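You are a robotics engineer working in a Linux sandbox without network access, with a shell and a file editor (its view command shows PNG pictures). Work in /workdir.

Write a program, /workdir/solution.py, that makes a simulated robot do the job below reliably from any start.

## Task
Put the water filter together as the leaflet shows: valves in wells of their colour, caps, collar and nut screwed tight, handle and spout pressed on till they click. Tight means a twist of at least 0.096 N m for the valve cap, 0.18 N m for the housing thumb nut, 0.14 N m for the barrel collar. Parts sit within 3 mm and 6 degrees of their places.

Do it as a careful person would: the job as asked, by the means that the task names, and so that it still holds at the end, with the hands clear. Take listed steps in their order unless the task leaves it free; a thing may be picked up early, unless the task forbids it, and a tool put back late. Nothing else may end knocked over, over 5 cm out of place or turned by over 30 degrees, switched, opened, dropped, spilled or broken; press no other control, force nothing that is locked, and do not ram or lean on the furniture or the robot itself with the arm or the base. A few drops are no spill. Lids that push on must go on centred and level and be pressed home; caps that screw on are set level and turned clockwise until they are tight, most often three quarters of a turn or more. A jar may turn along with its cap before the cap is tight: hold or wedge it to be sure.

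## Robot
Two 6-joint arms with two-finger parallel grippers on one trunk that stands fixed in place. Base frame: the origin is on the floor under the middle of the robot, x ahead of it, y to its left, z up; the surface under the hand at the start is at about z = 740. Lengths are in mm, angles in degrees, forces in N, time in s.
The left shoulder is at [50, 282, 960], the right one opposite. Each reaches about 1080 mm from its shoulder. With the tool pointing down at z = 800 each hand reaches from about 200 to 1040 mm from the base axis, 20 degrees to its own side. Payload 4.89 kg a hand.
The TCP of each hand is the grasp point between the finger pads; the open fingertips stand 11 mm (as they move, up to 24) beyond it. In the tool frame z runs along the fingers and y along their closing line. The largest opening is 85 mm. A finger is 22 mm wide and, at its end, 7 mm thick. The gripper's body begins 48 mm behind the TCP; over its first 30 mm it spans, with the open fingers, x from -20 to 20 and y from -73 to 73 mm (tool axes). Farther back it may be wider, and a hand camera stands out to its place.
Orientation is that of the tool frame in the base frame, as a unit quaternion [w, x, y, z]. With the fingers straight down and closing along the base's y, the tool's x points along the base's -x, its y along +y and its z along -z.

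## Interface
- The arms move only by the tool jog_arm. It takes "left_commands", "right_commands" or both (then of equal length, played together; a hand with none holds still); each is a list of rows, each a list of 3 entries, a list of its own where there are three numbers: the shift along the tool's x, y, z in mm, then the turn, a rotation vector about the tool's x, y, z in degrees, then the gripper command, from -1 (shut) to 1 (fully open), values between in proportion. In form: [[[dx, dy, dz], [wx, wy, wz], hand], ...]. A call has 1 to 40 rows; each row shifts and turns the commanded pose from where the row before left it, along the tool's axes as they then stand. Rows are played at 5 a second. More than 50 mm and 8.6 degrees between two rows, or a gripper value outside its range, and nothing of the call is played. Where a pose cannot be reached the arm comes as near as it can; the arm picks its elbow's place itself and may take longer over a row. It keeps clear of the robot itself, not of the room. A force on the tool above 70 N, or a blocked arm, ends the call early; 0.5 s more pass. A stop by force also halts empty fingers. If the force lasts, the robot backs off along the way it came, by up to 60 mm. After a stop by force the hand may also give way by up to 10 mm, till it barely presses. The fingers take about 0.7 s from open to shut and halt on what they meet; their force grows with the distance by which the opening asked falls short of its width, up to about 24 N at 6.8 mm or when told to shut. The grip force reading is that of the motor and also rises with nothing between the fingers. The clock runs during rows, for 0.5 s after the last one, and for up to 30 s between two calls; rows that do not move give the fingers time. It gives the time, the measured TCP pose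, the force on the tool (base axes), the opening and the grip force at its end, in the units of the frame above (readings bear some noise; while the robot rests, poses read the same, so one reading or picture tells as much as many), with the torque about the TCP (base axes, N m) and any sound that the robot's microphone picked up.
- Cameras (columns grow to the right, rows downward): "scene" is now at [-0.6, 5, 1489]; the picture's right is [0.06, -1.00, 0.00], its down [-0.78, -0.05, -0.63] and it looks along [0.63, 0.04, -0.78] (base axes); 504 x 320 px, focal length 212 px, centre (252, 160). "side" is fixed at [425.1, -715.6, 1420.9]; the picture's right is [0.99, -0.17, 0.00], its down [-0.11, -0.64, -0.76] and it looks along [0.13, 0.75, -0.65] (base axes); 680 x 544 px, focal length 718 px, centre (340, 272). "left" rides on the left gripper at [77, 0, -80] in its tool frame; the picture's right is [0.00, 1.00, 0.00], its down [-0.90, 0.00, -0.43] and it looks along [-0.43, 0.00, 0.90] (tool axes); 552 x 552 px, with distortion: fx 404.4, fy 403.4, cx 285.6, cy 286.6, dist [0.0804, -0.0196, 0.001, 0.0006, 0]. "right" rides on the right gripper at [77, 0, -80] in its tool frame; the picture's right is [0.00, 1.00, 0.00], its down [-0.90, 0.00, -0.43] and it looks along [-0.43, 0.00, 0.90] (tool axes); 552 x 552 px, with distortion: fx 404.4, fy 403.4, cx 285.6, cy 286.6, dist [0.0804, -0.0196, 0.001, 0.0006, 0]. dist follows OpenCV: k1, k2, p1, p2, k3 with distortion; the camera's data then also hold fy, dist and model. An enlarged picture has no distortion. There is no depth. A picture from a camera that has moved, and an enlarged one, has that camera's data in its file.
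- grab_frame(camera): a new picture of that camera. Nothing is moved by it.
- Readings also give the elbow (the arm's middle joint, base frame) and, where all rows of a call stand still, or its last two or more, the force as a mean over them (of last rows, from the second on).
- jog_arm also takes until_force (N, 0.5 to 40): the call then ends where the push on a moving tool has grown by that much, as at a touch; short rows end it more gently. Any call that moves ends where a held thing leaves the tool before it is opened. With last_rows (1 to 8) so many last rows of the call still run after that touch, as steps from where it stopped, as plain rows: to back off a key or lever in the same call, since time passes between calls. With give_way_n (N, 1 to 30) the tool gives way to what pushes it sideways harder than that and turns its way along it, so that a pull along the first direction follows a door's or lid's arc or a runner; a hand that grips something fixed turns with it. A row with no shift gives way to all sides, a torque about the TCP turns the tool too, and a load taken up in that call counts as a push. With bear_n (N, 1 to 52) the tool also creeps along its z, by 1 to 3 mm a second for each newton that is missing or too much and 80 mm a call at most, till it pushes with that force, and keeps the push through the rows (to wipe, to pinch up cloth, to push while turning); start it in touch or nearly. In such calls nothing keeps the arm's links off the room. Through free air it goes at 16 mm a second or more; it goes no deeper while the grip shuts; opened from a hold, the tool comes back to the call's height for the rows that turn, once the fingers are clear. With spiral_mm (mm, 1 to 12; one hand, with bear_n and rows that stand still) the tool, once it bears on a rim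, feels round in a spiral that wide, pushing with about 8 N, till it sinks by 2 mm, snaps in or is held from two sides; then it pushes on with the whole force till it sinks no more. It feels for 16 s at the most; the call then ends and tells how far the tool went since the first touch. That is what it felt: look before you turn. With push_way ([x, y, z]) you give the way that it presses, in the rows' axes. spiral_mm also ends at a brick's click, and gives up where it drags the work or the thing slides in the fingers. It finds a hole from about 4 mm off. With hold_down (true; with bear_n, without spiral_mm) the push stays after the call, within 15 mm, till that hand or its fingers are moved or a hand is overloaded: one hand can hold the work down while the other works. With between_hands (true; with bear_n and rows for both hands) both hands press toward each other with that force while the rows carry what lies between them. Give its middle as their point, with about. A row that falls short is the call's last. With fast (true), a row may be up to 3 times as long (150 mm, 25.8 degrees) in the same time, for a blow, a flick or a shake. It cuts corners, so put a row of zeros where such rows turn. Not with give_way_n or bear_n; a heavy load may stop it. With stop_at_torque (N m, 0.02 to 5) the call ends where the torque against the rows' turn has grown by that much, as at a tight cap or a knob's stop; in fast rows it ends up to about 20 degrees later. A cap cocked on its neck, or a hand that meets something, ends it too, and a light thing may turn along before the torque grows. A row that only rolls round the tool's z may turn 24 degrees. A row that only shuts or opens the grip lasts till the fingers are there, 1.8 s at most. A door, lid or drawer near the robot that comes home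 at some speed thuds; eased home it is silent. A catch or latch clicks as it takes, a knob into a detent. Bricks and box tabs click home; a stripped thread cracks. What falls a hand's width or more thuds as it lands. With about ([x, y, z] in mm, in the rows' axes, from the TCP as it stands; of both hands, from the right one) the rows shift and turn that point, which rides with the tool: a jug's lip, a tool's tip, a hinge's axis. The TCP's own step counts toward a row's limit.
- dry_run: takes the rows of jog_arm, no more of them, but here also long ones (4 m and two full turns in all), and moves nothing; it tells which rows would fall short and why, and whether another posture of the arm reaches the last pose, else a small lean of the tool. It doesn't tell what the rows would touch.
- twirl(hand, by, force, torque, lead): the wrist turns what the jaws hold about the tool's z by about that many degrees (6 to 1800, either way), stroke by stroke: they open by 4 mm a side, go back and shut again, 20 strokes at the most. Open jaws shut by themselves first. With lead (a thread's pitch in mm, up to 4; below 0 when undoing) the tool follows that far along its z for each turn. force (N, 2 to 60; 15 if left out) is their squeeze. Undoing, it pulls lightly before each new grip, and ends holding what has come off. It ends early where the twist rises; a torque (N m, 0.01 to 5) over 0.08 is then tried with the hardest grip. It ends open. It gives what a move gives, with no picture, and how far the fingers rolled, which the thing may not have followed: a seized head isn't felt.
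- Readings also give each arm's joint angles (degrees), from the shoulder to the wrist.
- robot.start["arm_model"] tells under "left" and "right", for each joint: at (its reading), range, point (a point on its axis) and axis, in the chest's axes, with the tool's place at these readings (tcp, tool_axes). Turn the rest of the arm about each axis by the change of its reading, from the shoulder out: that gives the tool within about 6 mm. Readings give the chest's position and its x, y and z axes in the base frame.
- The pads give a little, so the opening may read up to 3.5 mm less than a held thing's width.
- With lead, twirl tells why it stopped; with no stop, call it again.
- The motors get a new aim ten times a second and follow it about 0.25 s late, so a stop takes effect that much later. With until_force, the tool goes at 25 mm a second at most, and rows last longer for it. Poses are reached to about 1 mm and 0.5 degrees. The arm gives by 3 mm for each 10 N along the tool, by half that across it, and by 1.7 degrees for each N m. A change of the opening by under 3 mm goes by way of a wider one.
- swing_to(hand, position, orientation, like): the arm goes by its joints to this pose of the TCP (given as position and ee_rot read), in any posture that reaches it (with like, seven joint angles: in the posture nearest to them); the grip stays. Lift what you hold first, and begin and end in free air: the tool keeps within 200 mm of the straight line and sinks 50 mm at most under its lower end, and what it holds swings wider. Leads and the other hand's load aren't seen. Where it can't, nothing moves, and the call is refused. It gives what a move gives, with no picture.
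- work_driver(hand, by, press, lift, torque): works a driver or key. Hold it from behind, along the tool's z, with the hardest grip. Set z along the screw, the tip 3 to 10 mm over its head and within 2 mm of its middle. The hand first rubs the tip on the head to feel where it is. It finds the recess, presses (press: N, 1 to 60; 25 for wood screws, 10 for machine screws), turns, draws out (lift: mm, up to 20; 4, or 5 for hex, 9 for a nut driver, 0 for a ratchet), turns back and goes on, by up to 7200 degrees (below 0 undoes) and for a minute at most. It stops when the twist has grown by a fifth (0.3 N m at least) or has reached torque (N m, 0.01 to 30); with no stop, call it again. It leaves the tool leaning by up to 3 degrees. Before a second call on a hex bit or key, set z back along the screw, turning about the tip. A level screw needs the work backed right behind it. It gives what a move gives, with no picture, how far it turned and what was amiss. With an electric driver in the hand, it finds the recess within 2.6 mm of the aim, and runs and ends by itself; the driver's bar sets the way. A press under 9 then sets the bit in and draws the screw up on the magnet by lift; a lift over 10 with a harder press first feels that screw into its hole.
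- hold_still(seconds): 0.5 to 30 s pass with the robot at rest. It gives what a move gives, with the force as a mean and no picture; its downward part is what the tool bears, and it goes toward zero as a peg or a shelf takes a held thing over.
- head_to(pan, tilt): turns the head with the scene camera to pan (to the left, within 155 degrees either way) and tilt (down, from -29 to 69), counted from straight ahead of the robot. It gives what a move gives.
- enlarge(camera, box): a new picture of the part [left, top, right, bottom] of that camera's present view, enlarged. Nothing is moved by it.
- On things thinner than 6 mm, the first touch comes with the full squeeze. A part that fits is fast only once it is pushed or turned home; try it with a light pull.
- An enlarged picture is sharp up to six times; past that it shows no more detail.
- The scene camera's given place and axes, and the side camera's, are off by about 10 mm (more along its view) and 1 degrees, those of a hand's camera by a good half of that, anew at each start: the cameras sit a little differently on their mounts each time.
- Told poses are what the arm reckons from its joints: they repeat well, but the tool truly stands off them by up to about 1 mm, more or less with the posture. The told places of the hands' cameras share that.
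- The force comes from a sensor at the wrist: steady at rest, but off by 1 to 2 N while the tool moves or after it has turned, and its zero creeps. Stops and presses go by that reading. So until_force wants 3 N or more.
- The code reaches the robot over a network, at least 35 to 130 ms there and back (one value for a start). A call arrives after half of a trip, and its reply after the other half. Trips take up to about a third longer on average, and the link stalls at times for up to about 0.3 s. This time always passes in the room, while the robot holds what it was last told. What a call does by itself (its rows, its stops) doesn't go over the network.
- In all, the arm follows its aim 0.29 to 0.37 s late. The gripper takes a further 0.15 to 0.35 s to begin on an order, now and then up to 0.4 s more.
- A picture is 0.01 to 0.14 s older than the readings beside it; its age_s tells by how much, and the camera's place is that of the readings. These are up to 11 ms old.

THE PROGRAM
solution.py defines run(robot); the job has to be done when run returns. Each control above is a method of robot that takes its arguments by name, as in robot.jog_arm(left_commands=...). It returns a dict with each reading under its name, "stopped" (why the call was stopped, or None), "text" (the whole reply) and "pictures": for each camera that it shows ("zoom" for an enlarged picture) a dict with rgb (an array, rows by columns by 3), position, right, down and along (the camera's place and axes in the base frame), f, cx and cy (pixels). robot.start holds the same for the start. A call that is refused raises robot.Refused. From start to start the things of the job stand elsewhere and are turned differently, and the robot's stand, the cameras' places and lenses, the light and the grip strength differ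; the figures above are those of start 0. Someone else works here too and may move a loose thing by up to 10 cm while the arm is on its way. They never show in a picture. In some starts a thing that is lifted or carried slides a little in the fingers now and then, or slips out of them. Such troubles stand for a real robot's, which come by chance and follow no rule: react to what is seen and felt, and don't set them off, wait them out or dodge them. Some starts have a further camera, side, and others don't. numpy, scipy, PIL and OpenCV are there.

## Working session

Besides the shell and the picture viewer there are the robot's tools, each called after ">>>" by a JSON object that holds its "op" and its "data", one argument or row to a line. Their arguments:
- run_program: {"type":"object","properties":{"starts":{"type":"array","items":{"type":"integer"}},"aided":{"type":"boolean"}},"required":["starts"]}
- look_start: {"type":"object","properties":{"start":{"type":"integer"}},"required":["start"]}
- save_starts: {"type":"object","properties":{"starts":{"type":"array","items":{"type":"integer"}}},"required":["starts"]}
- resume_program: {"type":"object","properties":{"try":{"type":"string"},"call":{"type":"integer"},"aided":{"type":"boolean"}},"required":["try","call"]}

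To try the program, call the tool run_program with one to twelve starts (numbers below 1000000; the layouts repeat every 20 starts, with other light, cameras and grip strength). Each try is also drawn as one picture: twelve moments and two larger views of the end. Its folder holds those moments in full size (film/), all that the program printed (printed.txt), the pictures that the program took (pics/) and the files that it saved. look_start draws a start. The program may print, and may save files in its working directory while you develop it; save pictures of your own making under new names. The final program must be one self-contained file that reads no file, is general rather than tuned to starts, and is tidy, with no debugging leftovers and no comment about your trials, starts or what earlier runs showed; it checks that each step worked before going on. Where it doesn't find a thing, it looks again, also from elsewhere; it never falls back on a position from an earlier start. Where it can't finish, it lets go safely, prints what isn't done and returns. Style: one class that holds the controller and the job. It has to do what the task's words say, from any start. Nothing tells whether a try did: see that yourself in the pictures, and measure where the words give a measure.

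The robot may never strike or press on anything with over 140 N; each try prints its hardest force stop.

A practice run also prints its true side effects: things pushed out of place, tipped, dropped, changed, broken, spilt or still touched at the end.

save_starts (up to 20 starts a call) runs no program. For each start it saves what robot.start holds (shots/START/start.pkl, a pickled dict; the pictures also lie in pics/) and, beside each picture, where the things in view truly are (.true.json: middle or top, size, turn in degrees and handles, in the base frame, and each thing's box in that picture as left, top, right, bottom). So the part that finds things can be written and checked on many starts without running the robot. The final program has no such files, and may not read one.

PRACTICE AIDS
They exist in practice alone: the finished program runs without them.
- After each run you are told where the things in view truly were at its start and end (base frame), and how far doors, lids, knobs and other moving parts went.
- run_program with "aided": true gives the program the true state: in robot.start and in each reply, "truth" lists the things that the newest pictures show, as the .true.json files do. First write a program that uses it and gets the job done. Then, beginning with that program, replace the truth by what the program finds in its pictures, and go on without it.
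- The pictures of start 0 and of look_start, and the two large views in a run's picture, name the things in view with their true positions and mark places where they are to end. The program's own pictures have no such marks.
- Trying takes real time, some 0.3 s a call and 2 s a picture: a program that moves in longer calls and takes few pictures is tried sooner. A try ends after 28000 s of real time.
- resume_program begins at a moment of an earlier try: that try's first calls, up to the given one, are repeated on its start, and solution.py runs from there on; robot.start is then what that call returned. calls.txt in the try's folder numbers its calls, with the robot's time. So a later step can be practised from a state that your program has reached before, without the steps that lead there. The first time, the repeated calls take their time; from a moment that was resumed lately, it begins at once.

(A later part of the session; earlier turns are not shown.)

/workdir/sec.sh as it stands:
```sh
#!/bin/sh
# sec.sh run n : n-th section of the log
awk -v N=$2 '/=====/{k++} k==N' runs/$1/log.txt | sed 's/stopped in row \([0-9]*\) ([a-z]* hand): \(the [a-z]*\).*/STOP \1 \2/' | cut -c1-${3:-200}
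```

```bash
cd /workdir && ./sec.sh 008_start3 5 220 | head -40; ./sec.sh 008_start0 9 220 | tail -14; grep -h "left the tool\|heard" runs/*/log.txt | cut -c1-330 | tail
```

```text
===== seal rod
#314 478.6 l move<travel<pick 9 [519.7 -88.7 954.1]  F [-3.8, -3.9, 3.2] T [0.51, -0.7, 0.04] w 85.2 0.0 j6 -13.2 
  pic 34 pick
#316 480.6 l move<pick<fetch 6 [520.6 -88.5 809.4]  F [-4.5, -3.7, 3.3] T [0.48, -0.8, 0.06] w 58.3 0.0 j6 -13.7 
  pic 35 pick
  fit pick [ 1.27 -0.12 -0.    0.   -0.    0.  ] m 0.76 sh 1.00
#318 483.3 l move<pick<fetch 9 [522.  -88.8 779.1]  F [0.2, 0.1, 0.1] T [-0.02, 0.04, 0.0] w 58.3 0.0 j6 -13.3 
#319 485.3 l grip<pick<fetch 1 [522.1 -88.8 779.1]  F [0.5, 0.0, 0.3] T [0.01, 0.08, 0.0] w 41.2 40.0 j6 -13.2 
#320 487.0 l move<pick<fetch 5 [521.5 -89.  804. ] L17.1 F [0.2, 0.1, -0.4] T [-0.01, 0.04, -0.03] w 41.2 40.6 j6 -13.2 
#321 489.5 l move<travel<offer 9 [ 77.18 -11.08 166.3 ] L119.4 F [2.5, 2.5, -1.9] T [-0.35, 0.44, -0.04] w 41.2 40.0 j6 53.8 
  pic 36 offer
  fit measure_hold [ 0.27  0.59 -0.63  0.    0.    0.  ] m 0.69 sh 0.78
  fit offer [-0.35 -0.84  0.    0.   -0.   -0.  ] m 0.59 sh 1.00
#323 491.1 l move<offer 3 [ 63.8    0.33 154.6 ] L107.1 F [2.8, 2.7, -1.7] T [-0.36, 0.5, -0.04] w 41.2 40.2 j6 55.5 
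#324 492.4 l move<offer 3 [ 63.99   0.38 147.9 ] L100.4 F [2.7, 2.5, -1.9] T [-0.33, 0.49, -0.01] w 41.2 39.8 j6 55.5 
#325 495.0 l sink<insert 24 [ 64.36   0.16 130.2 ] L82.7 F [0.8, 0.0, -1.4] T [0.05, -0.07, -0.02] w 41.2 40.2 j6 55.5 STOP 10 the force
#326 496.2 l sink<insert 15 [ 64.41   0.38 126.6 ] L79.1 F [1.4, -0.2, -0.2] T [0.01, 0.14, -0.01] w 41.2 39.4 j6 55.5 STOP 3 the force
#327 497.5 l sink<insert 14 [ 64.45   0.6  121.6 ] L74.1 F [0.0, -0.2, -0.4] T [-0.02, -0.04, -0.01] w 41.2 39.8 j6 55.5 STOP 4 the force
#328 499.1 l sink<insert 13 [ 64.26   0.55 109.1 ] L61.6 F [0.3, -0.6, -0.9] T [0.05, -0.08, 0.0] w 41.2 39.5 j6 55.5 STOP 5 the force
MISHAP the seal does not go onto the rod
#329 500.5 l grip<let_go 1 [663.1  62.6 849.4]  F [-0.3, -0.2, -0.3] T [0.01, -0.05, 0.0] w 54.8 0.0 j6 55.5 
#330 502.4 l move<let_go 6 [662.5  62.6 965.3]  F [-0.7, -0.1, -0.3] T [0.0, -0.12, -0.01] w 54.8 0.1 j6 55.5 
#331 505.5 l move<soar<sweep 12 [ 701.   369.9 1089.9]  F [-0.3, -1.9, 1.0] T [0.26, -0.11, -0.05] w 84.8 0.1 j6 -6.8 
  pic 37 sweep
#333 508.2 l move<soar<sweep 9 [ 699.6   89.9 1089. ]  F [-0.1, -1.2, 1.3] T [0.17, -0.08, -0.02] w 84.8 0.1 j6 15.0 
  pic 38 sweep
#335 510.7 l move<soar<sweep 8 [ 450.    90.6 1091.7]  F [0.8, -2.0, 0.8] T [0.28, 0.01, -0.09] w 84.8 0.0 j6 18.6 
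  pic 39 sweep
#337 513.3 l move<soar<sweep 9 [ 451.3  370.5 1090.4]  F [0.8, -1.8, 1.2] T [0.23, -0.01, -0.07] w 84.8 0.1 j6 -9.0 
  pic 40 sweep
#339 515.4 l move<soar<park 5 [ 400.4  482.4 1089.4]  F [-1.5, -1.4, 0.9] T [0.19, -0.27, 0.01] w 84.8 0.1 j6 -33.3 
#340 518.2 r move<soar<sweep 10 [ 700.  -370.4 1089.8]  F [-3.6, 2.2, 1.3] T [-0.5, -0.5, 0.16] w 84.8 0.0 j6 -6.7 
  pic 41 sweep
#342 520.8 r move<soar<sweep 9 [ 700.   -90.  1090.8]  F [-3.9, 2.2, 1.6] T [-0.51, -0.55, 0.14] w 84.8 0.1 j6 14.8 
  pic 42 sweep
#344 523.3 r move<soar<sweep 8 [ 450.   -89.6 1090.4]  F [-3.3, 2.2, 0.6] T [-0.48, -0.42, 0.19] w 84.8 0.0 j6 18.9 
  pic 43 sweep
#346 525.9 r move<soar<sweep 9 [ 448.3 -369.5 1091.5]  F [-3.2, 2.5, 0.8] T [-0.54, -0.41, 0.22] w 84.8 0.1 j6 -8.9 
  pic 44 sweep
stock [('carbon core', array([ 475., -233.,  740.]), 0), ('seal', array([ 521., -159.,  758.]), 0), ('piston', array([783., 205., 750.]), 0), ('housing thumb nut', array([ 763., -124.,  740.]), 0), ('spout', array([526.,
#394 630.3 r move<offer 3 [ 64.28  -0.56 207.7 ] L107.1 F [1.2, 3.0, -2.2] T [-0.47, 0.21, 0.01] w 52.1 23.8 j6 65.1 
#395 631.7 r move<offer 3 [ 64.39   0.14 201.2 ] L100.6 F [1.2, 3.8, -1.3] T [-0.61, 0.21, 0.02] w 52.1 23.6 j6 65.1 
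#396 639.3 r sink<insert 40 [ 64.2    0.24 115.  ] L14.4 F [-2.7, 0.1, -0.8] T [0.13, -0.01, -0.02] w 52.1 23.4 j6 65.1 STOP 35 the force
#397 641.4 r sink<insert 9 [ 64.19   0.04 103.9 ] L3.3 F [-1.2, 0.5, 0.0] T [-0.02, -0.05, 0.0] w 52.1 24.0 j6 65.1 STOP 8 the force
#398 642.6 r sink<insert 6 [ 63.99   0.05 103.8 ] L3.2 F [-0.5, 0.3, 0.3] T [0.01, 0.02, 0.0] w 52.1 23.5 j6 65.1 STOP 3 the force
#399 650.7 r insert 2 [ 63.38  -0.54 100.8 ] L0.2 F [0.8, -0.7, 0.4] T [-0.05, 0.07, 0.0] w 52.1 23.6 j6 65.3 the right tool went since the first touch: [-0.9, 0.8, -2.9] | stopped in row 2 (right hand): it sank and bear
#400 652.1 r sink<insert 3 [ 63.28  -0.64 100.7 ] L0.1 F [-0.3, -0.4, 2.4] T [0.02, 0.03, -0.01] w 52.1 23.4 j6 65.3 
#401 653.4 r grip<let_go 1 [ 616.5 -119.4  838.7]  F [0.4, -0.1, -0.6] T [0.0, 0.05, 0.0] w 66.4 0.1 j6 65.3 
#402 655.6 r move<let_go 7 [ 616.8 -119.1  966. ]  F [0.2, 0.1, 0.1] T [-0.01, 0.01, -0.02] w 66.4 0.1 j6 65.3 
  pic 53 inspect
  fit inspect [-0.35 -0.01 -0.    0.   -0.   -0.  ] m 0.70 sh 0.77
  fit inspect [-0.    0.   -1.55 -0.   -0.   -0.  ] m 0.71 sh 1.00
    truth filter base [-7.03  0.21 61.  ] -89.0 0 [740.0, 863.0]
    truth filter housing [63.98 -0.1  68.  ] -128.0 0 [766.0, 850.0]
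#627 1030.3 l sink<press 6 [-60.69   0.39 157.5 ] L98.1 F [-1.3, -0.4, 12.3] T [-0.06, 0.06, -0.01] w 41.3 23.2 j6 -23.3 heard: snap
#644 1061.0 r sink<press 8 [126.82  -0.21  59.1 ] L1.9 F [-1.3, 3.1, 6.0] T [0.09, 0.14, -0.01] w 22.7 23.8 j6 -92.9 heard: snap
#580 923.9 l sink<insert 12 [-59.32  -0.1  157.7 ] L98.1 F [0.0, -0.4, 2.9] T [0.0, 0.0, 0.01] w 40.8 28.7 j6 70.4 heard: snap
#593 948.8 r move<travel<offer 16 [185.24 -80.8   79.7 ] L24.6 F [-1.2, -1.2, 1.3] T [0.2, -0.2, 0.01] w 0.0 23.4 j6 8.5 stopped in row 11 (right hand): the held thing left the tool; the commanded pose is now the measured one
#224 381.0 l screw 1 [-59.     0.46 114.7 ]  F [-3.0, -0.8, 1.4] T [0.04, -0.37, -0.02] w 0.0 35.4 j6 79.3 stopped in row 1 (left hand): the held thing left the tool; the commanded pose is now the measured one
```

```bash
cd /workdir && ./sec.sh 010_start1 3 170 | sed -n '12,200p' | grep -v "grip<regrip" | head -70; grep -h "torque" runs/009*/log.txt | cut -c100-330 | head -3
```

```text
  fit measure_hold [ 0.35  0.06  0.11 -0.   -0.    0.  ] m 0.74 sh 0.60
  fit offer [ 0.22 -0.21 -0.    0.    0.    0.  ] m 0.69 sh 1.00
#243 411.2 l move<offer 3 [-0.2  -0.06 91.5 ] L[ 0.3  0.1 32.5] F [-1.8, 6.8, -5.1] T [-1.03, -0.42, 0.02] w 30.4 20.9 j6 -23.6 
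#244 412.5 l move<offer 3 [-0.4  -0.09 84.2 ] L[ 0.1  0.1 25.2] F [-1.9, 7.4, -5.0] T [-1.1, -0.42, 0.03] w 30.4 20.1 j6 -23.6 
#245 415.8 l sink<insert 16 [-0.2  -0.06 66.1 ] L[0.3 0.1 7.1] F [-0.2, -0.5, 0.4] T [0.08, -0.02, 0.01] w 30.4 21.0 j6 -23.7 STOP 14 the force
#246 417.3 l roll<screw 4 [-0.13  1.37 65.5 ] L[0.1 0.9 6.5] F [-5.4, 6.8, -1.7] T [-0.53, -0.29, -0.02] w 29.9 20.7 j6 -107.6 
total 83.81908045955868
#248 420.4 l roll<regrip<screw 4 [-0.78 -0.26 66.4 ]  F [0.1, 0.4, 0.3] T [-0.09, 0.0, -0.02] w 41.6 0.0 j6 -19.5 
#250 423.2 l roll<screw 4 [-0.44  1.42 65.9 ]  F [-5.3, 4.6, 0.7] T [-0.47, -0.21, 0.02] w 29.9 21.2 j6 -108.0 
total 172.2186375672322
#252 426.4 l roll<regrip<screw 4 [-1.03  0.01 65.1 ]  F [-0.2, -0.3, -0.1] T [0.03, -0.05, -0.01] w 41.1 0.2 j6 -19.2 
#254 429.3 l roll<screw 4 [-0.65  1.49 64.5 ]  F [-5.2, 5.8, -1.0] T [-0.52, -0.26, 0.02] w 29.9 20.7 j6 -107.5 
total 260.3495431660642
#256 432.9 l roll<regrip<screw 4 [-0.79  0.45 64.3 ]  F [0.2, 0.2, 0.2] T [-0.04, 0.03, 0.0] w 41.1 0.1 j6 -19.1 
#258 435.8 l roll<screw 4 [-0.51  1.21 64.2 ]  F [-4.6, 7.0, -1.5] T [-0.58, -0.22, 0.04] w 29.9 20.8 j6 -107.9 
total 349.0697424150886
#260 439.0 l roll<regrip<screw 4 [-0.93  0.02 63.4 ]  F [0.9, -0.1, 0.2] T [0.0, 0.12, 0.02] w 41.1 0.0 j6 -18.9 
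#262 441.9 l roll<screw 4 [-0.6  1.8 63. ]  F [-5.8, 4.9, -2.2] T [-0.61, -0.3, -0.01] w 29.9 20.8 j6 -108.2 
total 438.2929329126009
#264 445.1 l roll<regrip<screw 4 [-0.7  -0.14 63.1 ]  F [-0.3, 0.4, 0.3] T [-0.06, -0.01, -0.03] w 41.1 0.1 j6 -18.9 
#266 447.8 l roll<screw 4 [-0.75  1.47 62.4 ]  F [-5.5, 3.9, 0.1] T [-0.42, -0.08, 0.02] w 29.9 20.8 j6 -107.9 
total 527.2845336402785
#268 451.0 l roll<regrip<screw 4 [-0.5  -0.11 61.9 ]  F [-0.4, -0.7, -0.6] T [0.08, -0.06, 0.01] w 41.1 0.0 j6 -19.2 
#270 453.7 l roll<screw 4 [-0.65  1.49 61.5 ]  F [-4.9, 4.3, -1.8] T [-0.51, -0.02, 0.03] w 29.9 21.3 j6 -107.8 
total 615.6345632243807
#272 457.5 l roll<regrip<screw 4 [-0.89  0.43 61.7 ]  F [0.0, -0.2, 0.3] T [0.02, 0.02, -0.02] w 41.1 0.0 j6 -19.1 
#274 460.0 l roll<screw 3 [-0.77  0.96 61.5 ]  F [-4.1, 2.9, -1.4] T [-0.45, -0.11, 0.04] w 29.9 21.0 j6 -73.9 
total 670.4057649415975
#276 462.8 l roll<regrip<screw 3 [-0.67 -0.34 60.4 ]  F [0.4, 0.2, -0.1] T [-0.02, 0.04, 0.01] w 41.1 0.0 j6 -19.3 
#278 465.5 l screw 3 [-0.57 -0.32 60.3 ]  F [-1.5, 2.1, 9.2] T [0.01, 0.12, 0.04] w 30.4 20.6 j6 -19.3 
zero 0.04
#279 466.8 l roll<screw 3 [-0.7  -0.14 60.3 ]  F [-2.5, 2.6, 8.6] T [-0.12, 0.04, 0.04] w 30.4 20.5 j6 -28.3 
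total 679 twist 0.0
#280 468.1 l roll<screw 3 [-0.83  0.04 60.2 ]  F [-2.1, 3.0, 8.2] T [-0.19, 0.04, 0.03] w 30.4 20.8 j6 -37.2 
total 688 twist -0.01
#281 469.3 l roll<screw 3 [-0.97  0.32 60.5 ]  F [-2.7, 3.1, 8.8] T [-0.18, -0.02, 0.04] w 30.4 20.5 j6 -46.5 
total 697 twist 0.0
#282 470.6 l roll<screw 3 [-0.99  0.42 60.4 ]  F [-2.7, 3.9, 8.0] T [-0.28, -0.03, 0.02] w 30.4 20.9 j6 -55.2 
total 706 twist -0.02
#283 471.9 l roll<screw 3 [-1.01  0.52 60.4 ]  F [-5.3, 3.9, 8.7] T [-0.28, -0.02, 0.04] w 30.4 20.3 j6 -64.3 
total 715 twist 0.0
#284 473.1 l roll<screw 3 [-1.04  0.72 60.3 ]  F [-5.3, 4.1, 7.4] T [-0.36, -0.03, 0.04] w 30.4 20.5 j6 -73.1 
total 724 twist 0.0
#285 474.4 l roll<screw 3 [-0.81  1.16 60.2 ]  F [-5.8, 5.2, 7.7] T [-0.44, -0.06, 0.03] w 30.4 20.4 j6 -82.5 
total 733 twist -0.01
#286 475.7 l roll<screw 3 [-0.72  1.27 60.1 ]  F [-6.3, 5.0, 7.3] T [-0.41, -0.17, 0.04] w 30.4 20.7 j6 -91.1 
total 742 twist 0.0
#287 476.9 l roll<screw 3 [-0.65  1.49 60.  ]  F [-5.5, 5.0, 7.4] T [-0.44, -0.09, 0.02] w 30.4 20.5 j6 -100.4 
total 751 twist -0.02
#288 477.8 l screw 1 [-0.65  1.49 60.1 ]  F [-3.5, 3.5, -1.7] T [-0.51, -0.14, 0.02] w 30.4 20.7 j6 -100.4 
#290 481.0 l roll<regrip<screw 4 [-0.27  0.33 60.3 ]  F [-0.3, 0.6, 0.1] T [-0.09, -0.07, 0.01] w 41.6 0.1 j6 -19.3 
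  pic 35 screw
truth [('filter base', 81.0, [740.0, 863.0]), ('valve cap', 167.0, [740.0, 767.0]), ('valve cap', -84.0, [768.0, 795.0])]
#293 483.8 l screw 3 [-0.24  0.13 60.4 ]  F [-2.7, 5.4, 10.3] T [0.01, -0.01, -0.01] w 30.4 20.9 j6 -19.4 
zero -0.01
#294 485.1 l roll<screw 3 [-0.35  0.22 60.3 ]  F [-2.7, 2.6, 8.8] T [-0.03, -0.08, -0.01] w 30.4 21.0 j6 -28.3 
total 760 twist 0.0
#295 486.4 l roll<screw 3 [-0.38  0.42 60.3 ]  F [-1.9, 3.4, 8.5] T [-0.18, 0.03, 0.0] w 30.4 21.1 j6 -37.3 
total 769 twist 0.01
#296 487.6 l roll<screw 3 [-0.38  0.42 60.1 ]  F [-2.1, 3.5, 8.4] T [-0.17, -0.01, 0.0] w 30.4 20.3 j6 -46.5 
total 778 twist 0.01
#297 488.9 l roll<screw 3 [-0.4   0.51 60.1 ]  F [-2.6, 4.1, 8.3] T [-0.23, -0.1, 0.02] w 30.4 20.8 j6 -55.4 
total 787 twist 0.03
#298 490.2 l roll<screw 3 [-0.41  0.61 60.  ]  F [-2.6, 5.1, 7.8] T [-0.38, -0.1, 0.01] w 30.4 21.2 j6 -64.4 
total 796 twist 0.02
#299 491.4 l roll<screw 3 [-0.32  0.63 60.  ]  F [-4.6, 5.2, 7.5] T [-0.43, -0.04, 0.03] w 30.4 20.0 j6 -73.5 
total 805 twist 0.04
#300 492.7 l roll<screw 3 [-0.33  0.73 59.9 ]  F [-4.6, 4.5, 6.2] T [-0.35, -0.14, 0.04] w 30.4 20.6 j6 -82.4 
total 814 twist 0.05
#301 494.0 l roll<screw 3 [-0.35  0.83 59.8 ]  F [-5.2, 8.1, 5.9] T [-0.44, -0.11, 0.03] w 30.4 20.9 j6 -91.2 
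1, 0.09] w 29.5 40.5 j6 138.6 stopped in row 7 (right hand): the torque grew by the amount asked; the commanded pose is now the measured one
```

View /workdir/start0/pics/000_side.png

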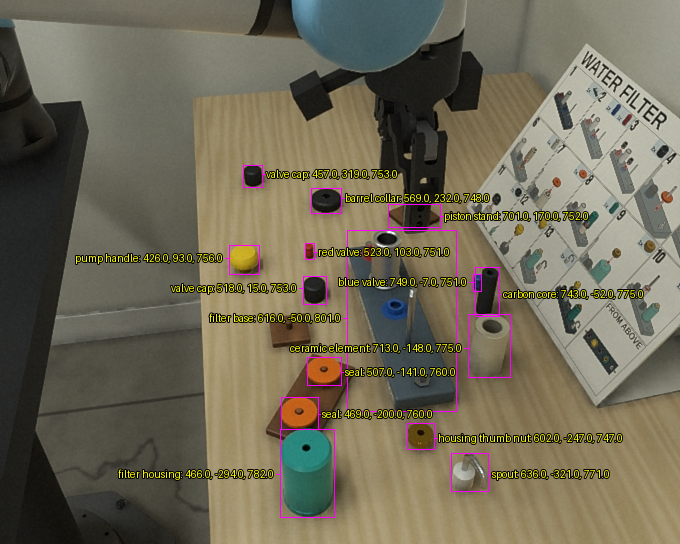

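```bash
cd /workdir && for r in 010_start0 010_start1 010_start4; do for s in 1 2 3; do echo "$r $s: $(./sec.sh $r $s | grep '^=====') $(./sec.sh $r $s | grep 'twist\|zero' | awk '{if($1=="zero")printf "| "; else printf "%s:%s ",$2,$4}')"; done; done; for r in 009_start0 009_start3; do ./sec.sh $r 1 150 | tail -42 | grep -v "regrip\|truth\|fit\|pic" | cut -c1-150 | head -24; done
```

```text
010_start0 1: ===== housing thumb nut rod 
010_start0 2:  
010_start0 3:  
010_start1 1: ===== housing thumb nut rod | 2119:0.01 2128:0.0 2137:0.03 2146:0.11 2155:0.01 2164:0.13 2173:0.2 2182:0.26 2191:0.17 | 2200:0.2 2209:0.22 2218:0.13 2227:0.15 2236:0.25 2245:0.22 2254:0.02 2263:0.35 2272:0.16 | 2281:0.19 2290:0.23 2299:0.14 2308:0.05 2317:0.27 2326:0.19 2335:0.03 2344:0.31 2353:0.15 
010_start1 2: ===== barrel collar barrel | 1040:0.05 1049:0.05 1058:0.05 1067:0.05 1076:0.05 1085:0.05 1094:0.05 1103:0.06 1112:0.05 | 1121:0.02 1130:0.01 1139:0.01 1148:0.01 1157:0.01 1166:0.0 1175:0.02 1184:0.07 1193:0.13 | 1202:0.26 1211:0.27 1220:0.48 1229:0.26 1238:0.53 1247:0.47 1256:0.15 1265:0.52 1274:0.36 
010_start1 3: ===== valve cap blue well | 679:0.0 688:-0.01 697:0.0 706:-0.02 715:0.0 724:0.0 733:-0.01 742:0.0 751:-0.02 | 760:0.0 769:0.01 778:0.01 787:0.03 796:0.02 805:0.04 814:0.05 823:0.04 832:0.04 | 841:-0.01 850:0.0 859:0.0 868:-0.01 877:0.0 886:0.02 895:-0.02 904:0.03 913:0.03 
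010_start4 1: ===== housing thumb nut rod | 2119:0.02 2128:0.02 2137:0.03 2146:0.1 2155:0.2 2164:0.2 2173:0.23 2182:0.17 2191:0.55 | 2200:0.1 2209:0.45 2218:0.4 2227:0.18 2236:0.33 2245:0.44 2254:0.27 2263:0.12 2272:0.57 | 2281:0.07 2290:0.48 2299:0.41 2308:0.2 2317:0.3 2326:0.44 2335:0.25 2344:0.16 2353:0.53 
010_start4 2: ===== barrel collar barrel | 1039:0.02 1048:0.03 1057:0.02 1066:0.03 1075:0.13 1084:0.23 1093:0.25 1102:0.82 1111:0.58 | 1120:0.57 1129:0.67 1138:0.76 1147:0.46 1156:1.08 1165:0.72 1174:0.38 1183:0.97 1192:0.67 | 1201:0.7 1210:0.46 1219:0.95 1228:0.8 1237:0.62 1246:0.16 1255:0.33 1264:0.04 1273:-0.04 
010_start4 3: ===== valve cap blue well 
===== housing thumb nut rod
#79 155.3 l move<soar<park 19 [ 401.8  483.7 1089.2]  F [-0.3, 0.2, -1.6] T [-0.03, -0.06, -0.01] w 85.3 0.0 j6 -33.8 
#87 169.8 r move<travel<offer 9 [ 72.82   7.45 172.8 ] L[  8.8   7.7 119. ] F [1.1, 5.6, -4.2] T [-0.92, 0.23, 0.01] w 30.0 23.1 j6 63.8 
#89 171.3 r move<offer 3 [ 63.4   -0.05 161.7 ] L[ -0.5   0.2 107.4] F [2.5, 6.3, -4.0] T [-1.03, 0.44, 0.03] w 30.0 23.8 j6 65.2 
#90 172.6 r move<offer 3 [ 64.28  -0.77 154.7 ] L[  0.5  -0.5 100.4] F [2.1, 6.4, -3.8] T [-1.05, 0.39, 0.01] w 30.0 23.1 j6 65.1 
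#91 175.2 r sink<insert 9 [ 64.38  -0.77 145.5 ] L[ 0.6 -0.5 91.2] F [0.0, -0.8, 0.5] T [0.03, 0.07, 0.01] w 30.0 23.2 j6 65.1 STOP 9 the force
#92 176.8 r roll<screw 4 [ 64.39  -0.37 145.2 ] L[ 0.5 -0.5 90.9] F [3.9, 3.2, -2.6] T [-0.53, 0.13, 0.02] w 30.0 23.5 j6 159.8 
total 94.7509531082626
===== housing thumb nut rod
#79 152.6 l move<soar<park 18 [ 398.8  484.  1087.4]  F [0.4, 0.9, -0.8] T [-0.11, 0.07, -0.03] w 85.2 0.0 j6 -33.8 
#87 168.1 r move<travel<offer 9 [ 74.05  -7.8  172.7 ] L[  9.7  -8.1 119.1] F [0.5, -0.9, -1.0] T [0.17, 0.06, -0.03] w 29.5 40.9 j6 -6.5 
#89 169.6 r move<offer 3 [ 63.86   0.45 161.3 ] L[ -0.    0.3 107.6] F [0.5, 0.3, -1.0] T [-0.02, 0.07, -0.01] w 29.5 40.7 j6 -7.2 
#90 170.9 r move<offer 3 [ 64.42  -0.54 153.5 ] L[ 0.3 -0.7 99.8] F [0.6, -0.2, -0.9] T [0.05, 0.09, -0.03] w 29.5 40.9 j6 -7.1 
#91 173.4 r sink<insert 9 [ 64.34   0.17 145.4 ] L[ 0.2 -0.1 91.7] F [-1.6, 0.5, -0.7] T [-0.13, -0.12, 0.0] w 29.5 40.9 j6 -7.0 
#92 176.4 r roll<screw 7 [ 64.25   0.14 144.9 ] L[-0.   0.5 91.2] F [-4.8, 2.5, 2.0] T [-0.61, -0.61, 0.09] w 29.5 40.5 j6 138.6 STOP 7 the torque
total 145.49221614282004
```

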